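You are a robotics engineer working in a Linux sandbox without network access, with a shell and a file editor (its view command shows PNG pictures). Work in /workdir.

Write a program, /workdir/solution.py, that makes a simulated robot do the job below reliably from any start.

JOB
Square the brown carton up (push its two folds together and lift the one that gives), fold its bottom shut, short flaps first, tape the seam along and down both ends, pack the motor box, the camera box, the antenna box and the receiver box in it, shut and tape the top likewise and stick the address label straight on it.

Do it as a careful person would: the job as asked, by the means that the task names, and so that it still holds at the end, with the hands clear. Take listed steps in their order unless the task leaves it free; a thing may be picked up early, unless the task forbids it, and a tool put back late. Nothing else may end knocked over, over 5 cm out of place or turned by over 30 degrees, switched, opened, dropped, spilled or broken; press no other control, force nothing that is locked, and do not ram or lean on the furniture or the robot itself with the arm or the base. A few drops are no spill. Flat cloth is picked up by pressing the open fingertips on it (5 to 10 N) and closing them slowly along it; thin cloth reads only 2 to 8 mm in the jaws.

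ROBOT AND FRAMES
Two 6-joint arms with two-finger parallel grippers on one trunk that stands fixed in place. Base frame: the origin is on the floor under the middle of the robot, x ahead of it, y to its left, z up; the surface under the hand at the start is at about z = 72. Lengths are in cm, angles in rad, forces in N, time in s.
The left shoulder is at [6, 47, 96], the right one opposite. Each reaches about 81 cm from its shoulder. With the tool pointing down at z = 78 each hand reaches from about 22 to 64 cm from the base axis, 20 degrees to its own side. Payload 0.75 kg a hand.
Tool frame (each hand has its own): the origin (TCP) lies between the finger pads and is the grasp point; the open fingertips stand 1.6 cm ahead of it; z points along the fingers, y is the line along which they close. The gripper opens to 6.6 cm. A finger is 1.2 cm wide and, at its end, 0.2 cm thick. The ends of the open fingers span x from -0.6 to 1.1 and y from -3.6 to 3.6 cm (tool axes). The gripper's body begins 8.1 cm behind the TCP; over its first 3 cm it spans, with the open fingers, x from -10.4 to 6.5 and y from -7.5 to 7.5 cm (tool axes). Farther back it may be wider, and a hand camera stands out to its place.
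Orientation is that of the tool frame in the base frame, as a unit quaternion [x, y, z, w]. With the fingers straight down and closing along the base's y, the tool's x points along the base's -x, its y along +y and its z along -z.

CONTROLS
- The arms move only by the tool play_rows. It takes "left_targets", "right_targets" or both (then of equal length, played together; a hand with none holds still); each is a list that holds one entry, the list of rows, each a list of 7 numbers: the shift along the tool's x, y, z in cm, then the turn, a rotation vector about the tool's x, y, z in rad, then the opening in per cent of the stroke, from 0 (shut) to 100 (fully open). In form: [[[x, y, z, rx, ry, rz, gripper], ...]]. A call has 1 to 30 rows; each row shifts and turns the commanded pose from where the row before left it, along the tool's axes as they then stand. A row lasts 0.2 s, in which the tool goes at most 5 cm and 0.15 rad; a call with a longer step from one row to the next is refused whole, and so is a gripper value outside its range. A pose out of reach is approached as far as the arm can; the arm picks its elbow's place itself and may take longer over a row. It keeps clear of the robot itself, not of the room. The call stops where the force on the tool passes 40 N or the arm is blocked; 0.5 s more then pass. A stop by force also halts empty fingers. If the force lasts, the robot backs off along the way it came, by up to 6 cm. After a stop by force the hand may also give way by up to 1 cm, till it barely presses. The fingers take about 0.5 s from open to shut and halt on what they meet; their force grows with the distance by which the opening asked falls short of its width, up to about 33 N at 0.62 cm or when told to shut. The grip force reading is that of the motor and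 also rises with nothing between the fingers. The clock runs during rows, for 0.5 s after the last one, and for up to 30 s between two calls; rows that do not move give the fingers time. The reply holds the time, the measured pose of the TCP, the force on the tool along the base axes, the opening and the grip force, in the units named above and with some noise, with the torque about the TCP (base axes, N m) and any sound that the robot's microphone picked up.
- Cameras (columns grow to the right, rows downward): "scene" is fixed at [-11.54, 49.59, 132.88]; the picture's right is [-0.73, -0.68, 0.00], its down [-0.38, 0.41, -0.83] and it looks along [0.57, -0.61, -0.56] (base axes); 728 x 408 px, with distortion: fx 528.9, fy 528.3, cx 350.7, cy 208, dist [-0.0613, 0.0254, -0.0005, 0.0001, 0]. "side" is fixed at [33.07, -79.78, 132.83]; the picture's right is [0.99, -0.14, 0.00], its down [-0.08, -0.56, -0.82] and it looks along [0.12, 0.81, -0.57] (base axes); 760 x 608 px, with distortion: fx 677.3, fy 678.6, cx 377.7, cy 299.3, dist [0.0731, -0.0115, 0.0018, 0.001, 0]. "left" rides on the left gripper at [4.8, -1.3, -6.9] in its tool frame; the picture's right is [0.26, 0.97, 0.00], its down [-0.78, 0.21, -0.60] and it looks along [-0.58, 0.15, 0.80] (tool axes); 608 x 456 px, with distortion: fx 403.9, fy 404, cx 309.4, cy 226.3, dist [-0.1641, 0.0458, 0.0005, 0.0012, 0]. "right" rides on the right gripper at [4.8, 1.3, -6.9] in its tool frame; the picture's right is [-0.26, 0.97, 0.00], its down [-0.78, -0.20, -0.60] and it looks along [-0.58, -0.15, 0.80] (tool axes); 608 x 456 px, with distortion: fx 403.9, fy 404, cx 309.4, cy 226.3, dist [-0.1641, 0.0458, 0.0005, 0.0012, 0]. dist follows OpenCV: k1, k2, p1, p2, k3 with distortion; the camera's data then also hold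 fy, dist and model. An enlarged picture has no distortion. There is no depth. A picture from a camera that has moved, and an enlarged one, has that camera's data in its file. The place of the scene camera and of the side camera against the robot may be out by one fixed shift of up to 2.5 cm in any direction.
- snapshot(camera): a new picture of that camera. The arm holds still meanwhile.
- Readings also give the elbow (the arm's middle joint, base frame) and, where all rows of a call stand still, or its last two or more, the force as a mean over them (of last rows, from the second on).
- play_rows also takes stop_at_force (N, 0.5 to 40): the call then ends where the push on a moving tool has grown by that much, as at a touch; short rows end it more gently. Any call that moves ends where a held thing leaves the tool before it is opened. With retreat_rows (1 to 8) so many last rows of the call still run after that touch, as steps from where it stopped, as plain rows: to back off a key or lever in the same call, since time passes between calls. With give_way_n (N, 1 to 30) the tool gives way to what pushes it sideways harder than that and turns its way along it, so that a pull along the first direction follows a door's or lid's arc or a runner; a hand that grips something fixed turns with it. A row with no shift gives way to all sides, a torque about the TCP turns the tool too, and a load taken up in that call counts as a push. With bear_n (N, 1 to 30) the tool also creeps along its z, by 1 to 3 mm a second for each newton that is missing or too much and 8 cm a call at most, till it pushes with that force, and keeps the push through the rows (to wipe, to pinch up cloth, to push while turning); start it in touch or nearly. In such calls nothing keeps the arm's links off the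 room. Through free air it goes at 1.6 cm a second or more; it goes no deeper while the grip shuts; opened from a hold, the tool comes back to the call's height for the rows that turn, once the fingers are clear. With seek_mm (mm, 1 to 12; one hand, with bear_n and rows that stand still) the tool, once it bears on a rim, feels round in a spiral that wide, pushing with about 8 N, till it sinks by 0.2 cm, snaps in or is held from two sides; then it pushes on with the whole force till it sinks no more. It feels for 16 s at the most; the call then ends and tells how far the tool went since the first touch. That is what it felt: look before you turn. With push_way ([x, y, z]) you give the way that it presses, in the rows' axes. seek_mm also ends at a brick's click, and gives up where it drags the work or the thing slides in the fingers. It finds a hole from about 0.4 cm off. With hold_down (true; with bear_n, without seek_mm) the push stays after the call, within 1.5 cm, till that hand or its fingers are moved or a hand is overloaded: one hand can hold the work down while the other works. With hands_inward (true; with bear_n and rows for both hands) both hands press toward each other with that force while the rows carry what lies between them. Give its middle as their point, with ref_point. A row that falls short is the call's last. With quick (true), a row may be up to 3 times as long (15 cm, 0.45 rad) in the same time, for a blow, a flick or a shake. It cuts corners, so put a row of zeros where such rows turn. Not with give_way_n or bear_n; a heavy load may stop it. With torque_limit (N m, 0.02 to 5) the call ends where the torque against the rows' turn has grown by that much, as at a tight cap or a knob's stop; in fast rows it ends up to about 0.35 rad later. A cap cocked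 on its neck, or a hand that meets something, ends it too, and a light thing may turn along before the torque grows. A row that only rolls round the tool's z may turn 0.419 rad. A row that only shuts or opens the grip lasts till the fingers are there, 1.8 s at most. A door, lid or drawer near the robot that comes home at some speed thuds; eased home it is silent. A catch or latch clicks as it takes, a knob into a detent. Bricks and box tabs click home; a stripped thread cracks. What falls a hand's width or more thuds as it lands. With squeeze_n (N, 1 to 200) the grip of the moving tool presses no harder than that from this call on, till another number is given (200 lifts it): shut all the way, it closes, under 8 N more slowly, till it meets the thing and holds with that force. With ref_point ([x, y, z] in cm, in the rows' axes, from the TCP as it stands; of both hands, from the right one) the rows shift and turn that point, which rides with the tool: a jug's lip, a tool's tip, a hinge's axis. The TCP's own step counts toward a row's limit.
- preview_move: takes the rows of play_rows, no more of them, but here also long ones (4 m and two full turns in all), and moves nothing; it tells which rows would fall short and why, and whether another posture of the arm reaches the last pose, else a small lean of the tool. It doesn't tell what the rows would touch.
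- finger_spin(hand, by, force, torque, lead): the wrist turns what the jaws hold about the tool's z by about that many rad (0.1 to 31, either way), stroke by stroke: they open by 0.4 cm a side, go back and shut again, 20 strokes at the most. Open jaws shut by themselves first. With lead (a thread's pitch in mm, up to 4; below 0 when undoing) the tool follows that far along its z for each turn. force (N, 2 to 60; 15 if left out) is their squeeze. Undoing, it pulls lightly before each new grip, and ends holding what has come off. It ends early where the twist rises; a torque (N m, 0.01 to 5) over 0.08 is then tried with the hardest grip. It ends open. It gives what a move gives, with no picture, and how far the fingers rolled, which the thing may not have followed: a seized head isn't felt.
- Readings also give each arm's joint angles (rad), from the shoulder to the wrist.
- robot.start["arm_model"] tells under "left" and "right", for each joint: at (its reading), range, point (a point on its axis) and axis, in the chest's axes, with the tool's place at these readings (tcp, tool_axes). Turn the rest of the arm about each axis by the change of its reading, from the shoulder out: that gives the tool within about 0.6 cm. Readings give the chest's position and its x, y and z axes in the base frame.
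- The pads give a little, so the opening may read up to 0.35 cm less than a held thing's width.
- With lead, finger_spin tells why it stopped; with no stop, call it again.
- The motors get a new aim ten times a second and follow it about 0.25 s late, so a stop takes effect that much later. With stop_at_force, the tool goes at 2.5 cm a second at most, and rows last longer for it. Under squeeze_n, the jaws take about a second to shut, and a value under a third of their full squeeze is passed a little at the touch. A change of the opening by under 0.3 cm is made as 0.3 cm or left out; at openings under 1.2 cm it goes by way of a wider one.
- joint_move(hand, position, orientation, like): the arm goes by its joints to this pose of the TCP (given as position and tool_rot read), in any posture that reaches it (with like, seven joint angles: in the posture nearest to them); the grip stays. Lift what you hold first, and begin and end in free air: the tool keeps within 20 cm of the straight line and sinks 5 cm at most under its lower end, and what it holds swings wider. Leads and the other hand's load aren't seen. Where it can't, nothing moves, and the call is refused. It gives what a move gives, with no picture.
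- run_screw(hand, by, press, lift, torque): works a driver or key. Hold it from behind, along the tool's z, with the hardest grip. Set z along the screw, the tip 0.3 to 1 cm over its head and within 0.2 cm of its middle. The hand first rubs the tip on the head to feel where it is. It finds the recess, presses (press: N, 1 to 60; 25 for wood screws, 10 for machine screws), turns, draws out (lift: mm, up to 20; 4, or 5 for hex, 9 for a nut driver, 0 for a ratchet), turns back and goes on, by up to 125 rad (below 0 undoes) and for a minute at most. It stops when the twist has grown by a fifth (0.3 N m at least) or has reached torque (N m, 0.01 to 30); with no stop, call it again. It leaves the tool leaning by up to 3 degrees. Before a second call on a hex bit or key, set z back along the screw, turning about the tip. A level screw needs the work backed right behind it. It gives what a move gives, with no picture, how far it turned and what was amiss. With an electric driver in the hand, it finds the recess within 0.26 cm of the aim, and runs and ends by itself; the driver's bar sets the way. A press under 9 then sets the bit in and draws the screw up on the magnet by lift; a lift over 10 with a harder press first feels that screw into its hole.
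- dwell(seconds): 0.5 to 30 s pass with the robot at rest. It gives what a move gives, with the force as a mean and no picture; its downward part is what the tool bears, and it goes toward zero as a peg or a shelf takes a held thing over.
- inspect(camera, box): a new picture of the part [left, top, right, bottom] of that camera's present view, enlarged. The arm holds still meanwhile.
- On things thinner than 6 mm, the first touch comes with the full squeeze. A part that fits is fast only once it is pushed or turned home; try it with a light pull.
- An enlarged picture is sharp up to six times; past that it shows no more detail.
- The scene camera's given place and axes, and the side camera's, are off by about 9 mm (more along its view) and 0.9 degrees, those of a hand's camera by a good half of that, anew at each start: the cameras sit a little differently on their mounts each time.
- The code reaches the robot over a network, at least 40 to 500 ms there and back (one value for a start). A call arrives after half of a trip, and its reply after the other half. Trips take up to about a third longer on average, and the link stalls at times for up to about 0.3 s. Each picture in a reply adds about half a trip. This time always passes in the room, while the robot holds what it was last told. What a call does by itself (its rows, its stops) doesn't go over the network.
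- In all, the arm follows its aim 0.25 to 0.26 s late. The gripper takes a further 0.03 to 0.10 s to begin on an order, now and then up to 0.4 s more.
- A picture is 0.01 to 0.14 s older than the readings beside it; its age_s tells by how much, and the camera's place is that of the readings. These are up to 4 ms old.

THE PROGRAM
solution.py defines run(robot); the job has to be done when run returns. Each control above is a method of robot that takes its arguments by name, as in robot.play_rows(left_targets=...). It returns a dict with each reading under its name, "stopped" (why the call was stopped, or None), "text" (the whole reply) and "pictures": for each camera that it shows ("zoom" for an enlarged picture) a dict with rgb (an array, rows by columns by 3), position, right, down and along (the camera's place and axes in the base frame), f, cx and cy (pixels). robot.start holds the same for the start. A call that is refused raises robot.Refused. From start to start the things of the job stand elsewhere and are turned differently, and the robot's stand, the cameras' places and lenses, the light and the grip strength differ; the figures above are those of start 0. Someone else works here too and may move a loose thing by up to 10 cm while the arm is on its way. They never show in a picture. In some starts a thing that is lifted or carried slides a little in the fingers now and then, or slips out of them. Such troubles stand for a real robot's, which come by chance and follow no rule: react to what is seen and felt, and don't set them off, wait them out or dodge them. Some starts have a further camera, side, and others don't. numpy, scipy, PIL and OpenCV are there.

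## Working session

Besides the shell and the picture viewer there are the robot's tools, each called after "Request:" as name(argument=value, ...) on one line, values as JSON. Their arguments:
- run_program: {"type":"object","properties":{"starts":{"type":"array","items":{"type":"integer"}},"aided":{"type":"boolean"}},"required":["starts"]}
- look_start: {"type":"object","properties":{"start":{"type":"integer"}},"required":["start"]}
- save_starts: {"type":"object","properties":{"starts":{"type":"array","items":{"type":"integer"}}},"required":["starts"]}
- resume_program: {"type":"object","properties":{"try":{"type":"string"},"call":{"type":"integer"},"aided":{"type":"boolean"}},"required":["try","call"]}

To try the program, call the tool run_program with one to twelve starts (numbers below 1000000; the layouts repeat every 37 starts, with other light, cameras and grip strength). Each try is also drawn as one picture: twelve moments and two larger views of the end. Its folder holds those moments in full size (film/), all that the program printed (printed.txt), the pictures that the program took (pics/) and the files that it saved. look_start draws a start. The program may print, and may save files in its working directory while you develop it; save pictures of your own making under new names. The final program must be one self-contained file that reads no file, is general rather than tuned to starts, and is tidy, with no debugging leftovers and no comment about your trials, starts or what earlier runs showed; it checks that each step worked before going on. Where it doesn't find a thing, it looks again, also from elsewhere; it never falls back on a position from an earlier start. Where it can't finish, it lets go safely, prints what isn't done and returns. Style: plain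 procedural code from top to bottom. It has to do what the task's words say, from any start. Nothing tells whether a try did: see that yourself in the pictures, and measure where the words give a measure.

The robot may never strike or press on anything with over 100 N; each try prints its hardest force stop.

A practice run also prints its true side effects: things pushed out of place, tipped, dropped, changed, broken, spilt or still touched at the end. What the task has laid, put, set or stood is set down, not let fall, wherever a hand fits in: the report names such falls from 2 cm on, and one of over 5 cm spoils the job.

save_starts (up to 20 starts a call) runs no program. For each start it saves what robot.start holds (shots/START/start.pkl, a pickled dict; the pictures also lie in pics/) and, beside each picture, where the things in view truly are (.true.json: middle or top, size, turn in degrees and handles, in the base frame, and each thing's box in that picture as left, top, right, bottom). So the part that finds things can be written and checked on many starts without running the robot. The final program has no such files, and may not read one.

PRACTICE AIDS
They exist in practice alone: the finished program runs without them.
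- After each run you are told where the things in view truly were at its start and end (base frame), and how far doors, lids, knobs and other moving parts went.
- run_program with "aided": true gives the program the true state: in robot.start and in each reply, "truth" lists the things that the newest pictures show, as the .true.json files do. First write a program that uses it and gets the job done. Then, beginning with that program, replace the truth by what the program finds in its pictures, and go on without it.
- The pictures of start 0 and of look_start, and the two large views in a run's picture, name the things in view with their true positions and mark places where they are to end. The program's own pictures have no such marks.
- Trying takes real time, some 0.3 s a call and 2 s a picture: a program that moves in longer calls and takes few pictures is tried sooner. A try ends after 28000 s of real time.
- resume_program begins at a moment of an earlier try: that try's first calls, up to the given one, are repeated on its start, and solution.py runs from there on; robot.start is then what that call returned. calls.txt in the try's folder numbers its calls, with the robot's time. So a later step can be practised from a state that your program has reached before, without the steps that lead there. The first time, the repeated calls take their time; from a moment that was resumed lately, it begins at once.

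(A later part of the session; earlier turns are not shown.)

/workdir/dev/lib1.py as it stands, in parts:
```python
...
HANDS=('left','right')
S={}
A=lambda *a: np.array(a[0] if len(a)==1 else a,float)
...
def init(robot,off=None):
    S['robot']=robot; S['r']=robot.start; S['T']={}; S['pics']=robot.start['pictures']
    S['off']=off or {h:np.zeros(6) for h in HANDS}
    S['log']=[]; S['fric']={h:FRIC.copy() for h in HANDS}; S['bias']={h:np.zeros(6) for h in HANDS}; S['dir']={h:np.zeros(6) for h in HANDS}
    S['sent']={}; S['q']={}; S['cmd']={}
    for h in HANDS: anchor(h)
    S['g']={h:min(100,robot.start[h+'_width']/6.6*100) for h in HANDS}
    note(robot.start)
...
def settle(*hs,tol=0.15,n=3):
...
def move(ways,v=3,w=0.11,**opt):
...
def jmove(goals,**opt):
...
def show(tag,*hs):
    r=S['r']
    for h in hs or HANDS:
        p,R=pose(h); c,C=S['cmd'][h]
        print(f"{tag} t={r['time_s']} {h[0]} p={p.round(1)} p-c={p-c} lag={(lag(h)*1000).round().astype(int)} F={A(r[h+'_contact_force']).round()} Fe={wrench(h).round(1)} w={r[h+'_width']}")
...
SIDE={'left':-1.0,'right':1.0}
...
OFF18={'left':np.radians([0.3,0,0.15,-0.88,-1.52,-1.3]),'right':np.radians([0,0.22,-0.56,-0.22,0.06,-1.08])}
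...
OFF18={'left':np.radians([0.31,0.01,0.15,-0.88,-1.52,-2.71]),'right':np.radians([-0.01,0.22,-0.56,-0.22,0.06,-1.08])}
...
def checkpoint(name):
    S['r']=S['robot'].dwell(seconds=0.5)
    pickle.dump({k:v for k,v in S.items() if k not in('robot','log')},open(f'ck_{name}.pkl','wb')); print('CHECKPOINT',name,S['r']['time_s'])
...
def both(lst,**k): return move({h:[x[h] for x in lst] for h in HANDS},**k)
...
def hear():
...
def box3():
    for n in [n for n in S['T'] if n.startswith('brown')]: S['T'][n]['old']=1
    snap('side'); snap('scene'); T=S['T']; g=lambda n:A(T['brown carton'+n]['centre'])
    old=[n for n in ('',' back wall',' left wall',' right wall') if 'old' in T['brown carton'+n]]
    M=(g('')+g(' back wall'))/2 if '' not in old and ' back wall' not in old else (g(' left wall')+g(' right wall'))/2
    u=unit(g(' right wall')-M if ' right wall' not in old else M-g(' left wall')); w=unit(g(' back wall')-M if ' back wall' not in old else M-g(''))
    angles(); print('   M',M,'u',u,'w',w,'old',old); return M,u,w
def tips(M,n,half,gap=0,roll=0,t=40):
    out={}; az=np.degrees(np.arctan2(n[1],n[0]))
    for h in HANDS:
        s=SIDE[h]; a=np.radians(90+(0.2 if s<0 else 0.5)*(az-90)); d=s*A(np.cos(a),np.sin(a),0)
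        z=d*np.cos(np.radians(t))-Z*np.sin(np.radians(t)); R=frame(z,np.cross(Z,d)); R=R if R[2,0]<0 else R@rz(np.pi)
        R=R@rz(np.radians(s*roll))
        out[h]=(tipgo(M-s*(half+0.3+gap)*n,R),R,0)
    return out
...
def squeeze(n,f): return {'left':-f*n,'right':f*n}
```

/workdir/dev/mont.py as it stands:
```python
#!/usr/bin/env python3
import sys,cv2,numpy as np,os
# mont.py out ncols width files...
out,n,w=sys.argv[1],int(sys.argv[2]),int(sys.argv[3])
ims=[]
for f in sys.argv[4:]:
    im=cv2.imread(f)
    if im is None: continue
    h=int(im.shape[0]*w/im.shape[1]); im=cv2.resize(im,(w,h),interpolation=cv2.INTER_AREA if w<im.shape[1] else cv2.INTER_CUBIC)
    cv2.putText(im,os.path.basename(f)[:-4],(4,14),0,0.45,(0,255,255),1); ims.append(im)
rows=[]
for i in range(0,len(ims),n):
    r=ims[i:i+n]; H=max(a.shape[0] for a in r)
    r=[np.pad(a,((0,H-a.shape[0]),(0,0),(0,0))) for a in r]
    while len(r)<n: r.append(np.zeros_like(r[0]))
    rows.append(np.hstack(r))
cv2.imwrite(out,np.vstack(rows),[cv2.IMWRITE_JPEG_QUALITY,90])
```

Request:
resume_program(try="048_start18", call=420, aided=true)

```text
start 18: the program ran to its end; ended at 663 s after 32 calls; force stops 0; side effects: ct camera is still touched; ct antenna is still touched; ct receiver is still touched; antenna box was let fall 5 cm into its place; picture: runs/049_start18/film.png
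truly, at the start (base frame, cm): brown carton middle [41.5, -1.5, 72.2], turned -90.0 degrees; motor box middle [36.5, 33.3, 74.0], turned 87.0 degrees; brown carton inside top [37.0, -1.5, 79.8], turned -90.0 degrees; camera box middle [29.5, 20.0, 73.8], turned -96.0 degrees; antenna box middle [44.6, 27.9, 73.4], turned 112.0 degrees; receiver box middle [38.5, 18.8, 73.2], turned -4.0 degrees; address label middle [51.8, 27.0, 79.5], turned -90.0 degrees; brown carton left bottom flap middle [33.0, 2.0, 72.8], turned to 0.0 degrees (shut 90.0, open 0.0); label feeder middle [55.6, 27.0, 75.7], turned -90.0 degrees; brown carton front bottom flap middle [32.6, -1.5, 72.2], turned to 0.0 degrees (shut 90.0, open 0.0); brown carton left wall middle [41.5, 2.0, 72.8], turned to 2.0 degrees (shut 90.0, open 0.0); brown carton back bottom flap middle [32.6, -16.5, 73.1], turned to 0.0 degrees (shut 90.0, open 0.0); brown carton back wall middle [41.5, -16.5, 73.1], turned to 178.0 degrees (shut 90.0, open 0.0); brown carton left top flap middle [50.0, 2.0, 72.8], turned to 0.0 degrees (shut 90.0, open 0.0); brown carton front top flap middle [50.4, -1.5, 72.2], turned to 0.0 degrees (shut 90.0, open 0.0); brown carton back top flap middle [50.4, -16.5, 73.1], turned to 0.0 degrees (shut 90.0, open 0.0)
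truly, at the end (base frame, cm): brown carton middle [46.1, -10.2, 84.6], turned 92.0 degrees; motor box middle [34.7, 33.7, 74.0], turned 71.0 degrees; brown carton inside top [38.5, -10.5, 89.1], turned 92.0 degrees; camera box middle [9.7, 9.9, 85.1], turned -180.0 degrees; antenna box middle [4.1, 18.2, 86.3], turned 170.0 degrees; receiver box middle [9.9, 19.8, 84.5], turned 0.0 degrees; address label middle [38.1, -6.1, 90.2], turned -86.0 degrees; brown carton back bottom flap middle [34.6, -10.0, 89.9], turned to 87.1 degrees (shut 90.0, open 0.0); brown carton front bottom flap middle [42.3, -10.3, 89.9], turned to 87.0 degrees (shut 90.0, open 0.0); brown carton right bottom flap middle [38.0, -2.8, 88.9], turned to 96.6 degrees (shut 90.0, open 0.0); brown carton back wall middle [30.8, -10.1, 84.6], turned to 92.5 degrees (shut 90.0, open 0.0); brown carton right wall middle [38.0, 1.0, 84.6], turned to 87.5 degrees (shut 90.0, open 0.0); brown carton left wall middle [38.8, -21.3, 84.6], turned to 87.5 degrees (shut 90.0, open 0.0); brown carton back top flap middle [31.0, -10.1, 75.8], turned to 3.8 degrees (shut 90.0, open 0.0); brown carton right top flap middle [38.1, 1.0, 76.2], turned to -0.1 degrees (shut 90.0, open 0.0); brown carton front top flap middle [46.1, -10.2, 75.8], turned to 0.9 degrees (shut 90.0, open 0.0)
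truly, parts that move: brown carton left bottom flap turns from 90 (shut) to 0 (open) degrees: 0 at the start, 0 to 100.3 on the way, 100.1 at the end; brown carton front bottom flap turns from 90 (shut) to 0 (open) degrees: 0 at the start, 0 to 87 on the way, 87 at the end; brown carton left wall turns from 90 (shut) to 0 (open) degrees: 2 at the start, 2 to 87.6 on the way, 87.5 at the end; brown carton back bottom flap turns from 90 (shut) to 0 (open) degrees: 0 at the start, 0 to 87.1 on the way, 87.1 at the end; brown carton back wall turns from 90 (shut) to 0 (open) degrees: 178 at the start, 92.4 to 178 on the way, 92.5 at the end; brown carton left top flap turns from 90 (shut) to 0 (open) degrees: 0 at the start, 0 to 0 on the way, 0 at the end; brown carton front top flap turns from 90 (shut) to 0 (open) degrees: 0 at the start, 0 to 2.8 on the way, 0.9 at the end; brown carton back top flap turns from 90 (shut) to 0 (open) degrees: 0 at the start, 0 to 9.5 on the way, 3.8 at the end
press t=639.2 r p=[38.4 -5.8 91.9] p-c=[ 0.24 -0.2   0.12] lag=[ 7  4 -3 -2  3 -2] F=[ 2.  3. 14.] Fe=[1.  0.3 1.8] w=0.0
  label press {'name': 'address label', 'centre': [38.4, -5.4, 90.2], 'size': [6.0, 9.0, 0.0], 'yaw': -86.0, 'tilt': 3, 'foot_top_z': [90.0, 90.5]}
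press t=645.7 r p=[41.3 -5.6 92. ] p-c=[ 0.23 -0.06  0.23] lag=[ 2 -1 10  6 -7 -5] F=[ 2.  2. 18.] Fe=[-1.6 -2.4  1.6] w=0.0
  label press {'name': 'address label', 'centre': [38.4, -5.4, 90.2], 'size': [6.0, 9.0, 0.0], 'yaw': -86.0, 'tilt': 3, 'foot_top_z': [90.0, 90.5]}
press t=652.6 r p=[35.2 -5.7 91.7] p-c=[ 0.1  -0.14 -0.08] lag=[ 4 -1 -1 -2 -1  4] F=[ 4.  6. 16.] Fe=[-0.  -0.7  0.5] w=0.0
  label press {'name': 'address label', 'centre': [38.4, -5.4, 90.2], 'size': [6.0, 9.0, 0.0], 'yaw': -86.0, 'tilt': 3, 'foot_top_z': [90.0, 90.5]}
  label end {'name': 'address label', 'centre': [38.3, -5.4, 90.2], 'size': [6.0, 9.0, 0.0], 'yaw': -86.0, 'tilt': 3, 'foot_top_z': [90.0, 90.5]}
dict_keys(['brown carton', 'motor box', 'brown carton inside', 'camera box', 'antenna box', 'receiver box', 'address label', 'brown carton left bottom flap', 'label feeder', 'brown carton front bottom flap', 'brown carton left wall', 'brown carton back bottom flap', 'brown carton back wall', 'brown carton left top flap', 'brown carton front top flap', 'brown carton back top flap', 'red tape gun', 'brown carton right bottom flap', 'brown carton right wall', 'brown carton right top flap', 'power lead'])
  label dragged {'name': 'address label', 'centre': [38.1, -6.1, 90.2], 'size': [6.0, 9.0, 0.0], 'yaw': -86.0, 'tilt': 3, 'foot_top_z': [90.0, 90.5]}
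   carton [46.1, -10.2, 84.6] 92.0 90 Bb=87.1 Bt=3.8 BW=92.5 Fb=87 Ft=1.6 Lb=100.1 Lt=0 LW=87.5 Rb=96.6 Rt=-0.1 RW=87.5
```

```bash
cd /workdir; P=runs/048_start18/pics; Q=runs/049_start18/pics; python3 dev/mont.py v/a.jpg 3 520 $(ls $P/*zoom.png | tail -3) $(ls $Q/*zoom.png | head -1) $(ls $Q/*zoom.png | tail -2); cat dev/e18.py; cat dev/e13.py; cat dev/e21.py
```

```text
def hands(M,u,phi,t,gap=0,off=0.0,g=80):
    out={}
    for h in HANDS:
        s=SIDE[h]; Q=rot(u,phi); e=Q@Z; d=Q@np.cross(Z,u); a=np.radians(t)
        R=frame(-s*u*np.cos(a)-e*np.sin(a),-s*d)
        out[h]=(tipgo(M+s*(11.37+gap)*u+off*e,R),R,100 if s>0 else 0)
    return out
def run_(lst,**k): return move({h:[x[h] for x in lst] for h in HANDS},**k)
def main(robot):
    restore(robot,'022_start18/ck_free.pkl')
    o,u,v=carton(); M=o+7.85*Z; f=5; off=0.8
    jmove(hands(M+10*Z,u,0,30,4),learn=True); run_([hands(M,u,0,10,2,off)],learn=True); settle(*HANDS)
    run_([hands(M,u,0,10,0.4,off)],v=0.5); run_([hands(M,u,0,10,0.4,off)]*4,F={'left':f*u,'right':-f*u}); show('clamp'); look()
    run_([hands(M+8*Z,u,0,10,0.4,off)],v=1.5); show('lift'); look()
    M2=A(38,-4,84.6); u2=A(0,-1,0)
    for k0,k1 in ((0,0.5),(0.5,1)):
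        run_([hands((M+8*Z)*(1-k)+(M2+3.3*Z)*k,unit(u*(1-k)+u2*k),-90*k,10-10*k,0.4,off) for k in np.linspace(k0,k1,6)[1:]],v=1.5,w=0.08,F={'left':f*u2,'right':-f*u2}); show('turn'); look()
    run_([hands(M2,u2,-90,0,0.4,off)],v=0.7); show('down'); look()
    run_([hands(M2,u2,-90,0,0.4,off)]*3,F={h:np.zeros(3) for h in HANDS}); run_([hands(M2,u2,-90,0,4,off),hands(M2+16*Z,u2,-90,0,5,off)]); look()
    for n,t in S['T'].items():
        pass
    checkpoint('stood')
def main(robot):
    restore(robot,'020_start18/ck_rest.pkl')
    o,u,v=carton(); th=wall()
    t=np.radians(28); RR=frame(-u*np.sin(t)-Z*np.cos(t),-u); w=3.6; g=w/6.6*100
    tcp=lambda tip: tip-1.6*RR[:,2]+w/2*RR[:,1]
    def arc(x,out=0,down=1.0):
        x=np.radians(x); return tcp(o+11*u+0.4*Z+14.9*(np.cos(x)*u+np.sin(x)*Z)+out*u-down*Z)
    jmove({'right':(arc(th,2.5)+5*Z,RR,g)},learn=True); go('right',arc(th,2,0.7),learn=True); show('pre','right'); look()
    last=th
    for x in (60,88):
        move({'right':[(arc(y,-0.8,0.7),None,None) for y in np.linspace(last,x,5)[1:]]},v=1); last=x; show('th%d'%x,'right'); look()
    go('right',arc(88,-0.8,2.4),v=0.5); show('press','right'); look()
    checkpoint('sq')
    shift('left',-6*u+14*Z); look()
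    for x in (105,120,135,150):
        move({'right':[(arc(y,np.interp(y,[88,120],[-0.8,1]),np.interp(y,[88,120,150],[2.4,1.8,1.2])),None,None) for y in np.linspace(last,x,5)[1:]]},v=1); last=x; show('th%d'%x,'right'); look()
    checkpoint('over')
    for x in (120,90):
        move({'right':[(arc(y,1+(150-y)/30,1.2-(150-y)/40),None,None) for y in np.linspace(last,x,5)[1:]]},v=1); last=x; show('th%d'%x,'right'); look()
    shift('right',5*u+2*Z,v=1); look(); shift('right',5*u+4*Z); look()
    checkpoint('free')
def main(robot):
    restore(robot,'028_start18/ck_stood.pkl')
    M,u,v=standing(); b=np.radians(25); R=frame(v*np.sin(b)-Z*np.cos(b),-u); r=4.8
    def at(th,gap=0,up=0):
        out={}; F={}; x=np.radians(th)
        inside=r*np.sin(x)-(0.3+gap)*np.cos(x); w=np.clip(inside+np.interp(th,[100,125],[1.6,0.3]),1.2,6.6) if th>90 else 6.6
        for h in HANDS:
            s=SIDE[h]; f=Z*np.cos(x)-s*u*np.sin(x); n=s*u*np.cos(x)+Z*np.sin(x)
            tip=M+s*11.2*u+5.25*Z+r*f+(0.3+gap)*n+3.5*v+up*Z
            out[h]=(tipgo(tip+s*u*w/2,R),R,w/6.6*100)
            N=0.5*np.radians(0.425*max(th,0)+5.4)/r*100*(th>-5)*(gap==0)
            F[h]=-N*(n if th<90 else Z*np.sin(x))
        return out,F
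    jmove(at(-20,2,2)[0],learn=True); both([at(-20,1)[0]],learn=True); settle(*HANDS); show('pre'); look()
    last=-20
    for th in (45,95,125,145,168):
        P,F=zip(*[at(x) for x in np.arange(last+5,th+1,5.)]); follow(P,F); show('at%d'%th); look(); last=th
        if S['r']['stopped']: break
    checkpoint('pinched')
    both([{h:(None,None,70) for h in HANDS}]*3,F={h:np.zeros(3) for h in HANDS}); look()
    both([at(100,1)[0],at(60,3)[0]],v=1.5); look()
    both([at(60,3,8)[0]]); look()
    checkpoint('shorts')
```

View /workdir/v/a.jpg

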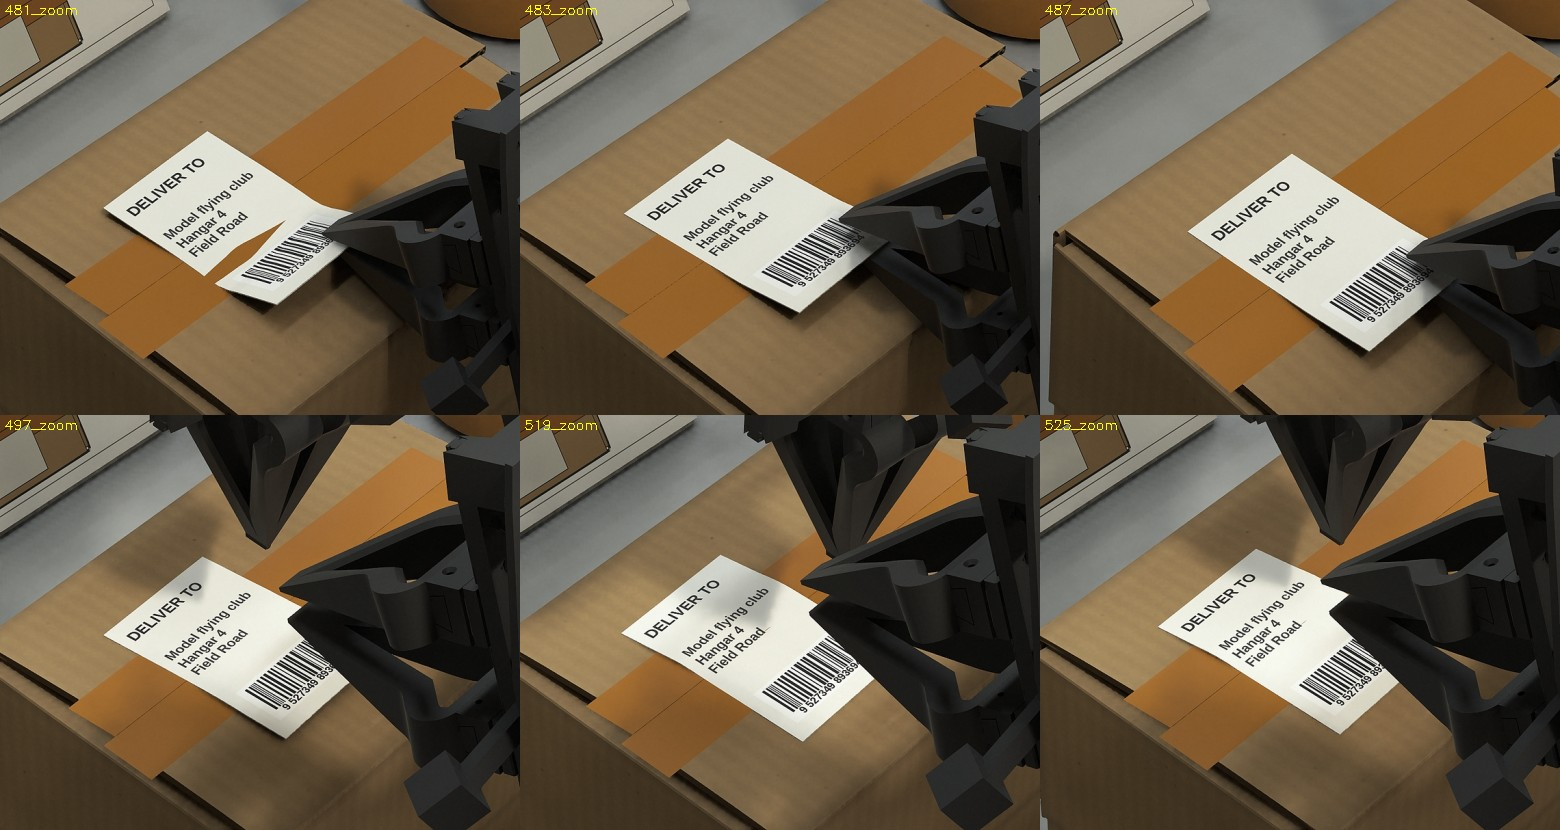

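```bash
cd /workdir; tail -1 runs/049_start18/calls.txt; cat > dev/e37.py <<'E'
def main(robot):
    c0=pickle.load(open('/workdir/runs/048_start18/ck_laid.pkl','rb'))
    init(robot,OFF18); S['T']=c0['T']; S['pics']=c0['pics']; S['at']={}; hear(); S['g']={'left':0,'right':0}
    move({h:[(S['cmd'][h][0]+A(0,-8*SIDE[h],5),None,0)] for h in HANDS})
    M,u,w=box3(); n=u*np.sign(u[1]); n[2]=0; P=M-3.8*Z; f=4
    jmove(tips(P+20*Z,n,11.37,4,90,45),learn=True); jmove(tips(P+8*Z,n,11.37,3,90,15),learn=True); both([tips(P,n,11.37,2,90,10)],learn=True); settle(*HANDS)
    both([tips(P,n,11.37,0,90,10)],v=0.5); both([tips(P,n,11.37,0,90,10)]*4,F=squeeze(n,f)); show('clamp'); box3()
    checkpoint('clamped')
    both([tips(P+4*Z,n,11.37,0,90,10),tips(P+10*Z,n,11.37,0,110,10)],v=1.5); show('lift'); box3()
    for r in (150,190,230,270):
        both([tips(P+10*Z,n,11.37,0,r,10)],w=0.1); show(r); box3()
    P[2]=72+5.5+3.8
    both([tips(P+1*Z,n,11.37,0,270,10)],v=1.5); box3(); both([tips(P-0.2*Z,n,11.37,0,270,10)],v=0.5); show('down'); box3()
    both([tips(P-0.2*Z,n,11.37,0,270,10)]*3,F=squeeze(n,0)); both([tips(P,n,11.37,3,270,10),tips(P+14*Z,n,11.37,4,270,25)]); box3(); print(S['T']['address label'])
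    checkpoint('flipped')
E
dev/b dev/lib1.py dev/e37.py; cat > /tmp/f.py <<'E'
import pickle
def fake(s): return [dict(t) for t in pickle.load(open('/workdir/runs/048_start18/ck_laid.pkl','rb'))['T'].values()]
E
FAKE=/tmp/f.py python3 dev/mock.py 18 2>&1 | grep -i -E "mock|error|unreach"
```

```text
452 662.4 s inspect
02:12:25
MOCK OK 17 calls 28.4 s
```

Request:
resume_program(try="049_start18", call=452, aided=true)

```text
start 18: the program ran to its end; ended at 710 s after 40 calls; force stops 4, the hardest at 58 N; side effects: ct camera is still touched; ct antenna is still touched; ct receiver is still touched; ct carton left top is still touched; ct carton right top is still touched; picture: runs/050_start18/film.png
truly, at the start (base frame, cm): brown carton middle [41.5, -1.5, 72.2], turned -90.0 degrees; motor box middle [36.5, 33.3, 74.0], turned 87.0 degrees; brown carton inside top [37.0, -1.5, 79.8], turned -90.0 degrees; camera box middle [29.5, 20.0, 73.8], turned -96.0 degrees; antenna box middle [44.6, 27.9, 73.4], turned 112.0 degrees; receiver box middle [38.5, 18.8, 73.2], turned -4.0 degrees; address label middle [51.8, 27.0, 79.5], turned -90.0 degrees; brown carton left bottom flap middle [33.0, 2.0, 72.8], turned to 0.0 degrees (shut 90.0, open 0.0); label feeder middle [55.6, 27.0, 75.7], turned -90.0 degrees; brown carton front bottom flap middle [32.6, -1.5, 72.2], turned to 0.0 degrees (shut 90.0, open 0.0); brown carton left wall middle [41.5, 2.0, 72.8], turned to 2.0 degrees (shut 90.0, open 0.0); brown carton back bottom flap middle [32.6, -16.5, 73.1], turned to 0.0 degrees (shut 90.0, open 0.0); brown carton back wall middle [41.5, -16.5, 73.1], turned to 178.0 degrees (shut 90.0, open 0.0); brown carton left top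 flap middle [50.0, 2.0, 72.8], turned to 0.0 degrees (shut 90.0, open 0.0); brown carton front top flap middle [50.4, -1.5, 72.2], turned to 0.0 degrees (shut 90.0, open 0.0); brown carton back top flap middle [50.4, -16.5, 73.1], turned to 0.0 degrees (shut 90.0, open 0.0)
truly, at the end (base frame, cm): brown carton middle [32.0, -8.9, 77.4], turned 74.0 degrees; motor box middle [34.7, 33.7, 74.0], turned 71.0 degrees; brown carton inside top [39.3, -10.9, 72.9], turned 74.0 degrees; camera box middle [9.7, 9.9, 85.1], turned -180.0 degrees; antenna box middle [4.0, 18.2, 86.3], turned 170.0 degrees; receiver box middle [9.9, 19.9, 84.5], turned 0.0 degrees; address label middle [40.7, -6.8, 72.1], turned -107.0 degrees; brown carton left top flap middle [36.5, -21.4, 85.8], turned to 1.4 degrees (shut 90.0, open 0.0); brown carton right top flap middle [42.6, 0.2, 85.8], turned to -1.0 degrees (shut 90.0, open 0.0); brown carton left wall middle [36.4, -21.4, 77.3], turned to 87.5 degrees (shut 90.0, open 0.0); brown carton front top flap middle [32.1, -8.9, 86.3], turned to 0.9 degrees (shut 90.0, open 0.0); brown carton back top flap middle [46.8, -12.4, 86.1], turned to 3.8 degrees (shut 90.0, open 0.0); brown carton right wall middle [42.5, 0.1, 77.3], turned to 87.5 degrees (shut 90.0, open 0.0); brown carton left bottom flap middle [37.3, -17.7, 73.1], turned to 96.9 degrees (shut 90.0, open 0.0); brown carton back wall middle [46.9, -12.4, 77.2], turned to 92.5 degrees (shut 90.0, open 0.0); brown carton right bottom flap middle [41.6, -3.6, 72.9], turned to 93.1 degrees (shut 90.0, open 0.0)
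truly, parts that move: brown carton left bottom flap turns from 90 (shut) to 0 (open) degrees: 0 at the start, 0 to 100.2 on the way, 96.9 at the end; brown carton front bottom flap turns from 90 (shut) to 0 (open) degrees: 0 at the start, 0 to 87.7 on the way, 87.7 at the end; brown carton left wall turns from 90 (shut) to 0 (open) degrees: 2 at the start, 2 to 87.6 on the way, 87.5 at the end; brown carton back bottom flap turns from 90 (shut) to 0 (open) degrees: 0 at the start, 0 to 87.9 on the way, 87.9 at the end; brown carton back wall turns from 90 (shut) to 0 (open) degrees: 178 at the start, 92.4 to 178 on the way, 92.5 at the end; brown carton left top flap turns from 90 (shut) to 0 (open) degrees: 0 at the start, 0 to 2.5 on the way, 1.4 at the end; brown carton front top flap turns from 90 (shut) to 0 (open) degrees: 0 at the start, 0 to 0.9 on the way, 0.9 at the end; brown carton back top flap turns from 90 (shut) to 0 (open) degrees: 0 at the start, 0 to 4.8 on the way, 3.8 at the end
 -1  -8   1  -1  14] F=[ 4. -2. -6.] Fe=[-0.3 -1.8 -0.1] w=0.0
230 t=695.3 r p=[ 38.5 -23.1  91. ] p-c=[-0.42  0.29 -0.11] lag=[-10   5  -6   5   7   6] F=[ 1.  1. -4.] Fe=[ 0.7  2.6 -3. ] w=0.0
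   carton [30.9, -8.6, 78.0] 74.0 92 Bb=87 Bt=3.8 BW=92.5 Fb=86.9 Ft=0.9 Lb=97 Lt=1.3 LW=87.5 Rb=93.2 Rt=0.3 RW=87.5
   M [ 38.35 -10.45  77.7 ] u [0.28 0.96 0.  ] w [ 0.97 -0.24 -0.04] old []
270 t=698.7 l p=[37.2  2.8 91. ] p-c=[-0.73 -0.29 -0.13] lag=[-12   0  -6   2  -5  13] F=[ 6. -4. -8.] Fe=[-1.4 -0.6  1.1] w=0.0
270 t=698.7 r p=[ 38.5 -23.   91. ] p-c=[-0.43  0.34 -0.05] lag=[-12   5  -7   2   5  11] F=[ 1. -0. -4.] Fe=[ 0.6  2.7 -2. ] w=0.0
   carton [30.9, -8.7, 78.1] 74.0 93 Bb=87 Bt=3.8 BW=92.5 Fb=86.9 Ft=0.9 Lb=97 Lt=1.3 LW=87.5 Rb=93.2 Rt=0.3 RW=87.5
   M [ 38.35 -10.5   77.7 ] u [0.27 0.96 0.  ] w [ 0.97 -0.23 -0.05] old []
  stopped: stopped in row 4 (right hand): the force on the tool passed its limit at 42 N (the readings are from after the stop); the commanded pose is now the measured one
   carton [31.9, -8.8, 77.8] 74.0 92 Bb=87 Bt=3.8 BW=92.5 Fb=87.7 Ft=0.9 Lb=96.9 Lt=1.3 LW=87.5 Rb=93.1 Rt=2.3 RW=87.5
   M [ 39.35 -10.6   77.6 ] u [0.27 0.96 0.  ] w [ 0.97 -0.23 -0.03] old []
  stopped: stopped in row 6 (right hand): the force on the tool passed its limit at 40 N (the readings are from after the stop); the commanded pose is now the measured one
down t=704.0 l p=[38.1  2.4 90.5] p-c=[0. 0. 0.] lag=[0 0 0 0 0 0] F=[ 2. -3. -3.] Fe=[ 0. -0. -0.] w=0.0
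down t=704.0 r p=[ 39.6 -23.1  90.2] p-c=[0. 0. 0.] lag=[0 0 0 0 0 0] F=[-0.  0.  1.] Fe=[-0. -0.  0.] w=0.0
   carton [31.9, -8.9, 77.9] 74.0 92 Bb=87.9 Bt=3.8 BW=92.5 Fb=87.7 Ft=0.9 Lb=96.9 Lt=2.5 LW=87.5 Rb=93.1 Rt=1.7 RW=87.5
   M [ 39.35 -10.65  77.6 ] u [0.27 0.96 0.  ] w [ 0.97 -0.23 -0.04] old []
  stopped: stopped in row 3 (right hand): the force on the tool passed its limit at 46 N (the readings are from after the stop); the commanded pose is now the measured one
  stopped: stopped in row 3 (right hand): the force on the tool passed its limit at 58 N (the readings are from after the stop); the commanded pose is now the measured one
   carton [32.0, -8.9, 77.4] 74.0 91 Bb=87.9 Bt=3.8 BW=92.5 Fb=87.7 Ft=0.9 Lb=96.9 Lt=1.4 LW=87.5 Rb=93.1 Rt=-1.2 RW=87.5
   M [ 39.45 -10.65  77.3 ] u [ 0.27  0.96 -0.  ] w [ 0.97 -0.23 -0.01] old []
{'name': 'address label', 'centre': [40.7, -6.8, 72.1], 'size': [6.0, 9.0, 0.0], 'yaw': -107.0, 'tilt': 179, 'foot_top_z': [72.0, 72.1]}
CHECKPOINT flipped 710.0
```

```bash
cd /workdir; head -32 runs/050_start18/printed.txt
```

```text
   carton [46.1, -10.2, 84.6] 92.0 90 Bb=87.1 Bt=3.8 BW=92.5 Fb=87 Ft=0.2 Lb=100.1 Lt=0 LW=87.5 Rb=96.6 Rt=-0.1 RW=87.5
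   M [ 38.45 -10.15  84.6 ] u [-0.04  1.    0.  ] w [-1.    0.01  0.  ] old []
clamp t=681.0 l p=[38.1  2.8 81.2] p-c=[ 0.09 -0.27  0.15] lag=[-4 -2  9 -4  1  2] F=[-8. 10.  8.] Fe=[ 0.7 -1.7 -0.4] w=0.0
clamp t=681.0 r p=[ 39.1 -23.2  81. ] p-c=[ 0.16  0.2  -0.08] lag=[-6 -3  7 -5  4 -3] F=[-5. -4. -0.] Fe=[ 1.2  2.  -2. ] w=0.0
   carton [46.1, -10.2, 84.6] 92.0 90 Bb=87.1 Bt=3.8 BW=92.5 Fb=87 Ft=0.2 Lb=100.1 Lt=0 LW=87.5 Rb=96.6 Rt=-0.1 RW=87.5
   M [ 38.45 -10.15  84.6 ] u [-0.04  1.    0.  ] w [-1.    0.01  0.  ] old []
CHECKPOINT clamped 683.3
lift t=685.8 l p=[37.6  2.9 90.8] p-c=[-0.41 -0.21 -0.3 ] lag=[-7 -6  0  4 -3  1] F=[11. -6. -9.] Fe=[-0.7 -0.5 -0.2] w=0.0
lift t=685.8 r p=[ 38.7 -23.2  91. ] p-c=[-0.22  0.16 -0.12] lag=[-6  3 -5  2  8  0] F=[ 9. -1. -8.] Fe=[ 1.3  2.1 -3.1] w=0.0
   carton [30.5, -10.6, 80.4] 92.0 61 Bb=87.1 Bt=3.8 BW=92.5 Fb=87 Ft=0.9 Lb=97.7 Lt=0.8 LW=87.5 Rb=93.8 Rt=0.4 RW=87.5
   M [ 37.2  -10.15  84.1 ] u [-0.03  1.    0.02] w [0.87 0.06 0.48] old []
150 t=688.9 l p=[37.5  2.9 90.7] p-c=[-0.49 -0.16 -0.35] lag=[-8 -4 -4  2 -1  5] F=[ 9. -4. -9.] Fe=[-0.3 -1.2 -0.4] w=0.0
150 t=688.9 r p=[ 38.7 -23.3  91. ] p-c=[-0.25  0.13 -0.13] lag=[-5  3 -4  6  7  5] F=[ 6. -1. -6.] Fe=[ 0.7  1.5 -2.9] w=0.0
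   carton [31.0, -10.6, 80.6] 92.0 61 Bb=87 Bt=3.8 BW=92.5 Fb=87 Ft=0.9 Lb=97.6 Lt=1.2 LW=87.5 Rb=93.8 Rt=0.9 RW=87.5
   M [ 37.7  -10.15  84.3 ] u [-0.03  1.    0.02] w [0.87 0.06 0.48] old []
190 t=692.1 l p=[37.4  2.9 90.8] p-c=[-0.53 -0.15 -0.31] lag=[-8 -2 -6  1  0  7] F=[ 4. -2. -7.] Fe=[-0.1 -1.5 -0.5] w=0.0
190 t=692.1 r p=[ 38.7 -23.3  91. ] p-c=[-0.27  0.13 -0.09] lag=[-5  5 -5  5  7  8] F=[ 6. -2. -6.] Fe=[ 0.7  1.6 -2.8] w=0.0
   carton [32.1, -10.7, 80.1] 92.0 59 Bb=87 Bt=3.8 BW=92.5 Fb=87 Ft=0.9 Lb=97.6 Lt=1.6 LW=87.5 Rb=93.7 Rt=1.2 RW=87.5
   M [ 38.65 -10.2   84.1 ] u [-0.03  1.    0.01] w [0.85 0.07 0.52] old []
230 t=695.3 l p=[37.3  2.9 90.8] p-c=[-0.68 -0.23 -0.26] lag=[-11  -1  -8   1  -1  14] F=[ 4. -2. -6.] Fe=[-0.3 -1.8 -0.1] w=0.0
230 t=695.3 r p=[ 38.5 -23.1  91. ] p-c=[-0.42  0.29 -0.11] lag=[-10   5  -6   5   7   6] F=[ 1.  1. -4.] Fe=[ 0.7  2.6 -3. ] w=0.0
   carton [30.9, -8.6, 78.0] 74.0 92 Bb=87 Bt=3.8 BW=92.5 Fb=86.9 Ft=0.9 Lb=97 Lt=1.3 LW=87.5 Rb=93.2 Rt=0.3 RW=87.5
   M [ 38.35 -10.45  77.7 ] u [0.28 0.96 0.  ] w [ 0.97 -0.24 -0.04] old []
270 t=698.7 l p=[37.2  2.8 91. ] p-c=[-0.73 -0.29 -0.13] lag=[-12   0  -6   2  -5  13] F=[ 6. -4. -8.] Fe=[-1.4 -0.6  1.1] w=0.0
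270 t=698.7 r p=[ 38.5 -23.   91. ] p-c=[-0.43  0.34 -0.05] lag=[-12   5  -7   2   5  11] F=[ 1. -0. -4.] Fe=[ 0.6  2.7 -2. ] w=0.0
   carton [30.9, -8.7, 78.1] 74.0 93 Bb=87 Bt=3.8 BW=92.5 Fb=86.9 Ft=0.9 Lb=97 Lt=1.3 LW=87.5 Rb=93.2 Rt=0.3 RW=87.5
   M [ 38.35 -10.5   77.7 ] u [0.27 0.96 0.  ] w [ 0.97 -0.23 -0.05] old []
  stopped: stopped in row 4 (right hand): the force on the tool passed its limit at 42 N (the readings are from after the stop); the commanded pose is now the measured one
   carton [31.9, -8.8, 77.8] 74.0 92 Bb=87 Bt=3.8 BW=92.5 Fb=87.7 Ft=0.9 Lb=96.9 Lt=1.3 LW=87.5 Rb=93.1 Rt=2.3 RW=87.5
   M [ 39.35 -10.6   77.6 ] u [0.27 0.96 0.  ] w [ 0.97 -0.23 -0.03] old []
  stopped: stopped in row 6 (right hand): the force on the tool passed its limit at 40 N (the readings are from after the stop); the commanded pose is now the measured one
down t=704.0 l p=[38.1  2.4 90.5] p-c=[0. 0. 0.] lag=[0 0 0 0 0 0] F=[ 2. -3. -3.] Fe=[ 0. -0. -0.] w=0.0
```

View /workdir/runs/050_start18/film.png

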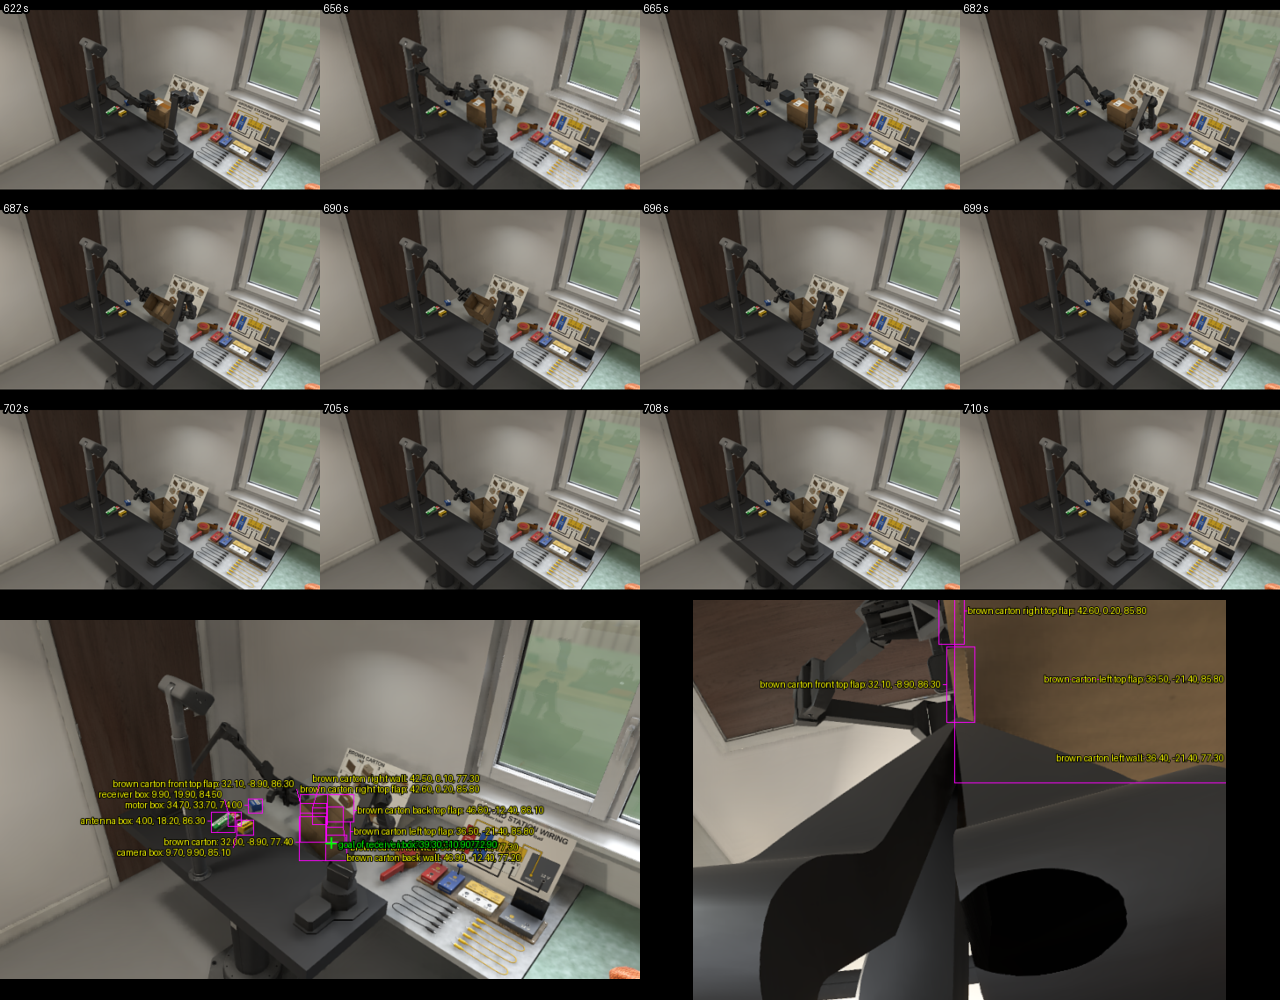

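```bash
cd /workdir; for f in e12 e22 e23 e26 e29 e31; do echo "### $f"; cat dev/$f.py; done
```

```text
### e12
def main(robot):
    restore(robot,'020_start18/ck_sq.pkl')
    o,u,v=carton(); RL=S['cmd']['left'][1]; RR=S['cmd']['right'][1]
    def arc(x,r=14.9,lead=1.0,back=0):
        x=np.radians(x); return tipgo(o+11*u+0.5*Z+r*(np.cos(x)*u+np.sin(x)*Z)-(lead+back)*u,RR)
    for k in range(2):
        rest(seconds=30); hold('right'); show('held','right'); look()
    move({'right':[(arc(x,14.5,-1),None,None) for x in (75,60,45,35)]},v=1); shift('right',3*u+3*Z); look()
    rest(seconds=30); look()
### e22
def main(robot):
    restore(robot,'032_start18/ck_pinched.pkl')
    M,u,v=standing(); F0={h:np.zeros(3) for h in HANDS}
    M2=A(38,-11,M[2]); dy=-105-np.degrees(np.arctan2(u[1],u[0])); c0={h:pose(h) for h in HANDS}
    def carry(k,up): 
        Q=rot(Z,dy*k); return {h:(M+(M2-M)*k+Q@(c0[h][0]-M)+up*Z,Q@c0[h][1],None) for h in HANDS}
    both([carry(0,0)],F=F0); both([carry(0,1)]+[carry(k,1) for k in (.25,.5,.75,1)],v=1); look(); both([carry(1,0)],v=0.5,learn=True); settle(*HANDS); show('set'); look()
    M,u,v=standing()
    both([{h:(S['cmd'][h][0]-SIDE[h]*1.5*u+1*Z,None,80) for h in HANDS}]*2); both([{h:(S['cmd'][h][0]+12*Z-5*v,None,80) for h in HANDS}],v=1.5); look()
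    M,u,v=standing(); top=M+5.55*Z
    az=np.radians(50); d=v*np.sin(az)+u*np.cos(az); yl=v*np.cos(az)-u*np.sin(az)
    RL=frame(d-Z,-yl); RR=frame(-u-Z,v)
    if RL[2,0]>0: RL=frame(d-Z,yl)
    def left(tip): return (tipgo(tip-3.3*yl,RL),RL,100)
    def at(th,r=4.5,gap=0,up=0):
        out={}; F={}; x=np.radians(th)
        for h in HANDS:
            s=SIDE[h]; f=Z*np.cos(x)-s*v*np.sin(x); n=s*v*np.cos(x)+Z*np.sin(x)
            tip=top+s*7.65*v+r*f+(0.3+gap)*n+up*Z
            out[h]=left(tip) if s<0 else (tipgo(tip,RR),RR,0)
            F[h]=-n*0.26*np.radians(0.425*max(th,0)+5.4)/r*100*(th>-5)
        return out,F
    x=at(-15,gap=2,up=7)[0]; both([{h:(S['cmd'][h][0]+SIDE[h]*8*u,None,None) for h in HANDS}]); jmove({h:(x[h][0]+SIDE[h]*8*u,*x[h][1:]) for h in HANDS}); both([x],learn=True); both([at(-15,gap=1.5)[0]],learn=True); settle(*HANDS); show('pre'); look()
    last=-20
    for th in (45,90):
        P,F=zip(*[at(x) for x in np.arange(last+5,th+1,5.)]); follow(P,F); show('at%d'%th); look(); last=th
    checkpoint('longs')
    both([{'left':left(top-3*v+0.9*Z),'right':(S['cmd']['right'][0]+3*u,None,None)}],v=1); look()
    move({'left':[left(top+2.1*v+0.9*Z),left(top+2.1*v+0.2*Z)]},v=0.7,F={'left':-8*Z}); show('over'); look()
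    shift('right',6*u+8*Z,F={'right':0*Z}); show('held'); look()
    checkpoint('held')
### e23
def main(robot):
    restore(robot,'033_start18/ck_held.pkl')
    M,u,v=standing(); F0={h:np.zeros(3) for h in HANDS}
    shift('right',8*u+5*Z); go('left',pose('left')[0]+3*Z,F=F0,v=1); shift('left',8*Z-4*v); look()
    M,u,v=standing(); top=M+5.75*Z; t=np.radians(26); R=frame(v*np.cos(t)-Z*np.sin(t),u)
    if R[2,0]<0: R=frame(R[:,2],-u)
    at=lambda a,z:(tipgo(top+2*u+a*v+(z+0.35)*Z,R),R,0)
    jmove({'left':at(4,9)},learn=True); settle('left'); snap('left')
    move({'left':[at(4,5),at(3.3,2.5)]},v=1); show('half','left'); look()
    move({'left':[at(2.7,0)]},v=0.7,F={'left':-8*Z}); show('down','left'); look(); snap('left')
    checkpoint('rail')
    gu=rot(Z,5)@A(1,0,0); gv=np.cross(Z,gu); c=A(43.9,-42.8,0)
    R=frame(-Z,gv); H=c-9.4*gu-1.6*gv
    jmove({'right':(H+90*Z,R,60)}); go('right',H+77*Z,R,60,learn=True); settle('right'); go('right',H+74.9*Z,R,60,learn=True); settle('right')
    hold('right',0,5)
    piv=H+24.8*gu+72.5*Z; d=H+74.9*Z-piv
    move({'right':[(piv+rot(gv,a)@d,None,None) for a in np.linspace(0,80,9)[1:]]},v=1.5); shift('right',5*Z,v=1)
    go('right',[40,-40,108],frame(-Z,(0,1,0)),v=2); R=frame(-Z,(0,1,0))
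    go('right',None,rot(A(0,1,0),-18)@R,w=0.06); go('right',None,R,w=0.06); look(); gun(); show('hang')
    checkpoint('hang')
### e26
def main(robot):
    restore(robot,'036_start18/ck_cut.pkl'); S['at']={'right':ROLLER}
    M,u,v=standing(); top=M+5.5*Z; F0={h:np.zeros(3) for h in HANDS}
    def G(a,z,lean): return gunpose(top+a*u+z*Z,u,lean)
    def see(tag,cam='scene'):
        say(); zoom(cam,top+(11 if cam=='scene' else 0)*u,14); P,l=roller_truth(u); d=P-top; print(tag,'roller u %.2f v %.2f z %.2f lean %.0f'%(d@u,d@v,d[2],l),S['T']['brown carton']['centre'],A(S['r']['right_contact_force']).round(),S['r']['right_width'])
    move({'right':[G(15,4,30),G(2,3,22)]},learn=True); see('above','side')
    move({'right':[G(2,1.2,22)]},v=0.4,F={'right':-7*Z}); see('down','side')
    for a in (5,8,11.3): move({'right':[G(a,1.2,22+a)]},v=0.7); see('roll','side')
    for ph in (45,90):
        x=np.radians(ph); n=np.sin(x)*u+np.cos(x)*Z
        move({'right':[G(11.3+1.2*np.sin(x),1.2*np.cos(x),33+0.37*ph)]},v=0.7,w=0.05,F={'right':-6*n}); see('ph%d'%ph)
    for z in (-1.5,-3,-4.5,-6):
        move({'right':[G(12.5,z,66)]},v=0.5); see('z')
    checkpoint('tab')
    for lean in (50,40,30,20):
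        a=np.radians(90-lean); out=max(0,-1.15*np.cos(a)+2.6*np.sin(a)-1.2)
        move({'right':[G(12.5+out,-6,lean)]},v=0.7,w=0.04,F={'right':-3*u}); see('lean%d'%lean)
    for a in (15,17,19,21,23): move({'right':[G(a,-6,30)]},v=0.7,F={'right':0*u}); see('off')
    checkpoint('cut')
### e29
def main(robot):
    restore(robot,'037_start18/ck_tab.pkl'); S['at']={'right':ROLLER}; hear()
    M,u,v=standing(); top=M+5.5*Z
    def G(a,z,lean): return gunpose(top+a*u+z*Z,u,lean)
    lever=np.cross(top+12*u-A(6,-47,96),u)[2]/100; print('lever',lever)
    def see(tag,cam='scene'):
        zoom(cam,top+11*u,14); P,l=roller_truth(u); d=P-top; print(tag,'roller u %.2f v %.2f z %.2f lean %.0f'%(d@u,d@v,d[2],l),S['T']['brown carton']['centre'])
    go('left',None,F={'left':-18*Z})
    for z in (0,-2,-4):
        move({'right':[G(16,z,72)]},v=1,w=0.06,F={'right':0*u})
        for a in np.arange(14,9.4,-0.35):
            r=move({'right':[G(a,z,72)]},v=0.5); print('%.1f'%a,(lag('right')*1000).round().astype(int),'%.1f N'%(lag('right')[0]*66/lever),r['right_width'])
            if 'rip' in r['text'].split('heard')[-1][:30] and 'heard' in r['text']: break
        see('z %g'%z)
    move({'right':[G(20,2,60)]},v=1); see('away'); see('away','side')
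### e31
def main(robot):
    restore(robot,'037_start18/ck_cut.pkl'); S['at']={}; hear(); F0={h:np.zeros(3) for h in HANDS}
    gu=rot(Z,5)@A(1,0,0); gv=np.cross(Z,gu); c=A(43.9,-42.8,0)
    R=frame(-Z,gv); H=c-9.4*gu-1.6*gv
    go('left',pose('left')[0]+4*Z,F={'left':0*Z},v=1); shift('left',A(0,22,6))
    piv=H+24.8*gu+72.5*Z; d=H+74.9*Z-piv
    shift('right',10*Z); go('right',piv+rot(gv,88)@d+A(-5,0,7),R,learn=True); look(); gun()
    go('right',piv+rot(gv,88)@d+A(-5,0,2),R,v=1); look(); gun(); show('low','right')
    for a in (70,45,20,0):
        go('right',piv+rot(gv,a)@d*0.98+A(-5*a/88,0,0),v=1.5); look(); gun(); show('a%d'%a,'right')
    hold('right',70); shift('right',15*Z); look(); gun()
    checkpoint('gunback')
    for h in HANDS: S['bias'][h]*=0
    C=A(41,-10,86)
    for k,(half,goal) in enumerate(((11.37,135),(7.83,135),(11.37,90))):
        M,u,w=box3(); n=u if half>10 else w; n=n*np.sign(n[1]); n[2]=0; M[2]=86; a0=np.degrees(np.arctan2(n[1],n[0]))
        jmove(tips(M+9*Z,n,half,4),learn=True); both([tips(M,n,half,2.5)],learn=True); settle(*HANDS)
        both([tips(M,n,half)],v=0.6); both([tips(M,n,half)]*2,F=squeeze(n,4)); show('clamp')
        ks=np.linspace(0,1,int(abs(goal-a0)/4)+2)[1:]; ns=[azv(a0+(goal-a0)*x) for x in ks]
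        follow([tips(M+(C-M)*x,n,half) for x,n in zip(ks,ns)],[squeeze(n,4) for n in ns]); n=ns[-1]; show('turned')
        both([tips(C,n,half,3)],v=1,F=F0); both([tips(C+9*Z,n,half,4)])
    M,u,w=box3(); checkpoint('turned')
    n=u*np.sign(u[1]); M[2]=80.8; half=11.37
    jmove(tips(M+9*Z,n,half,4,-25),learn=True); both([tips(M,n,half,2.5,-25)],learn=True); settle(*HANDS)
    both([tips(M,n,half,0,-25)],v=0.6); both([tips(M,n,half,0,-25)]*2,F=squeeze(n,4)); show('clamp')
    both([tips(M+6*Z,n,half,0,-25)],v=1); box3()
    for r in (5,35,70): both([tips(M+6*Z,n,half,0,r)]); box3()
    both([tips(M+0.3*Z,n,half,0,50)],v=0.7); box3()
    both([tips(M+0.3*Z,n,half,3,50)],v=1,F=F0); both([tips(M+12*Z,n,half,5)]); box3()
    checkpoint('flipped')
```

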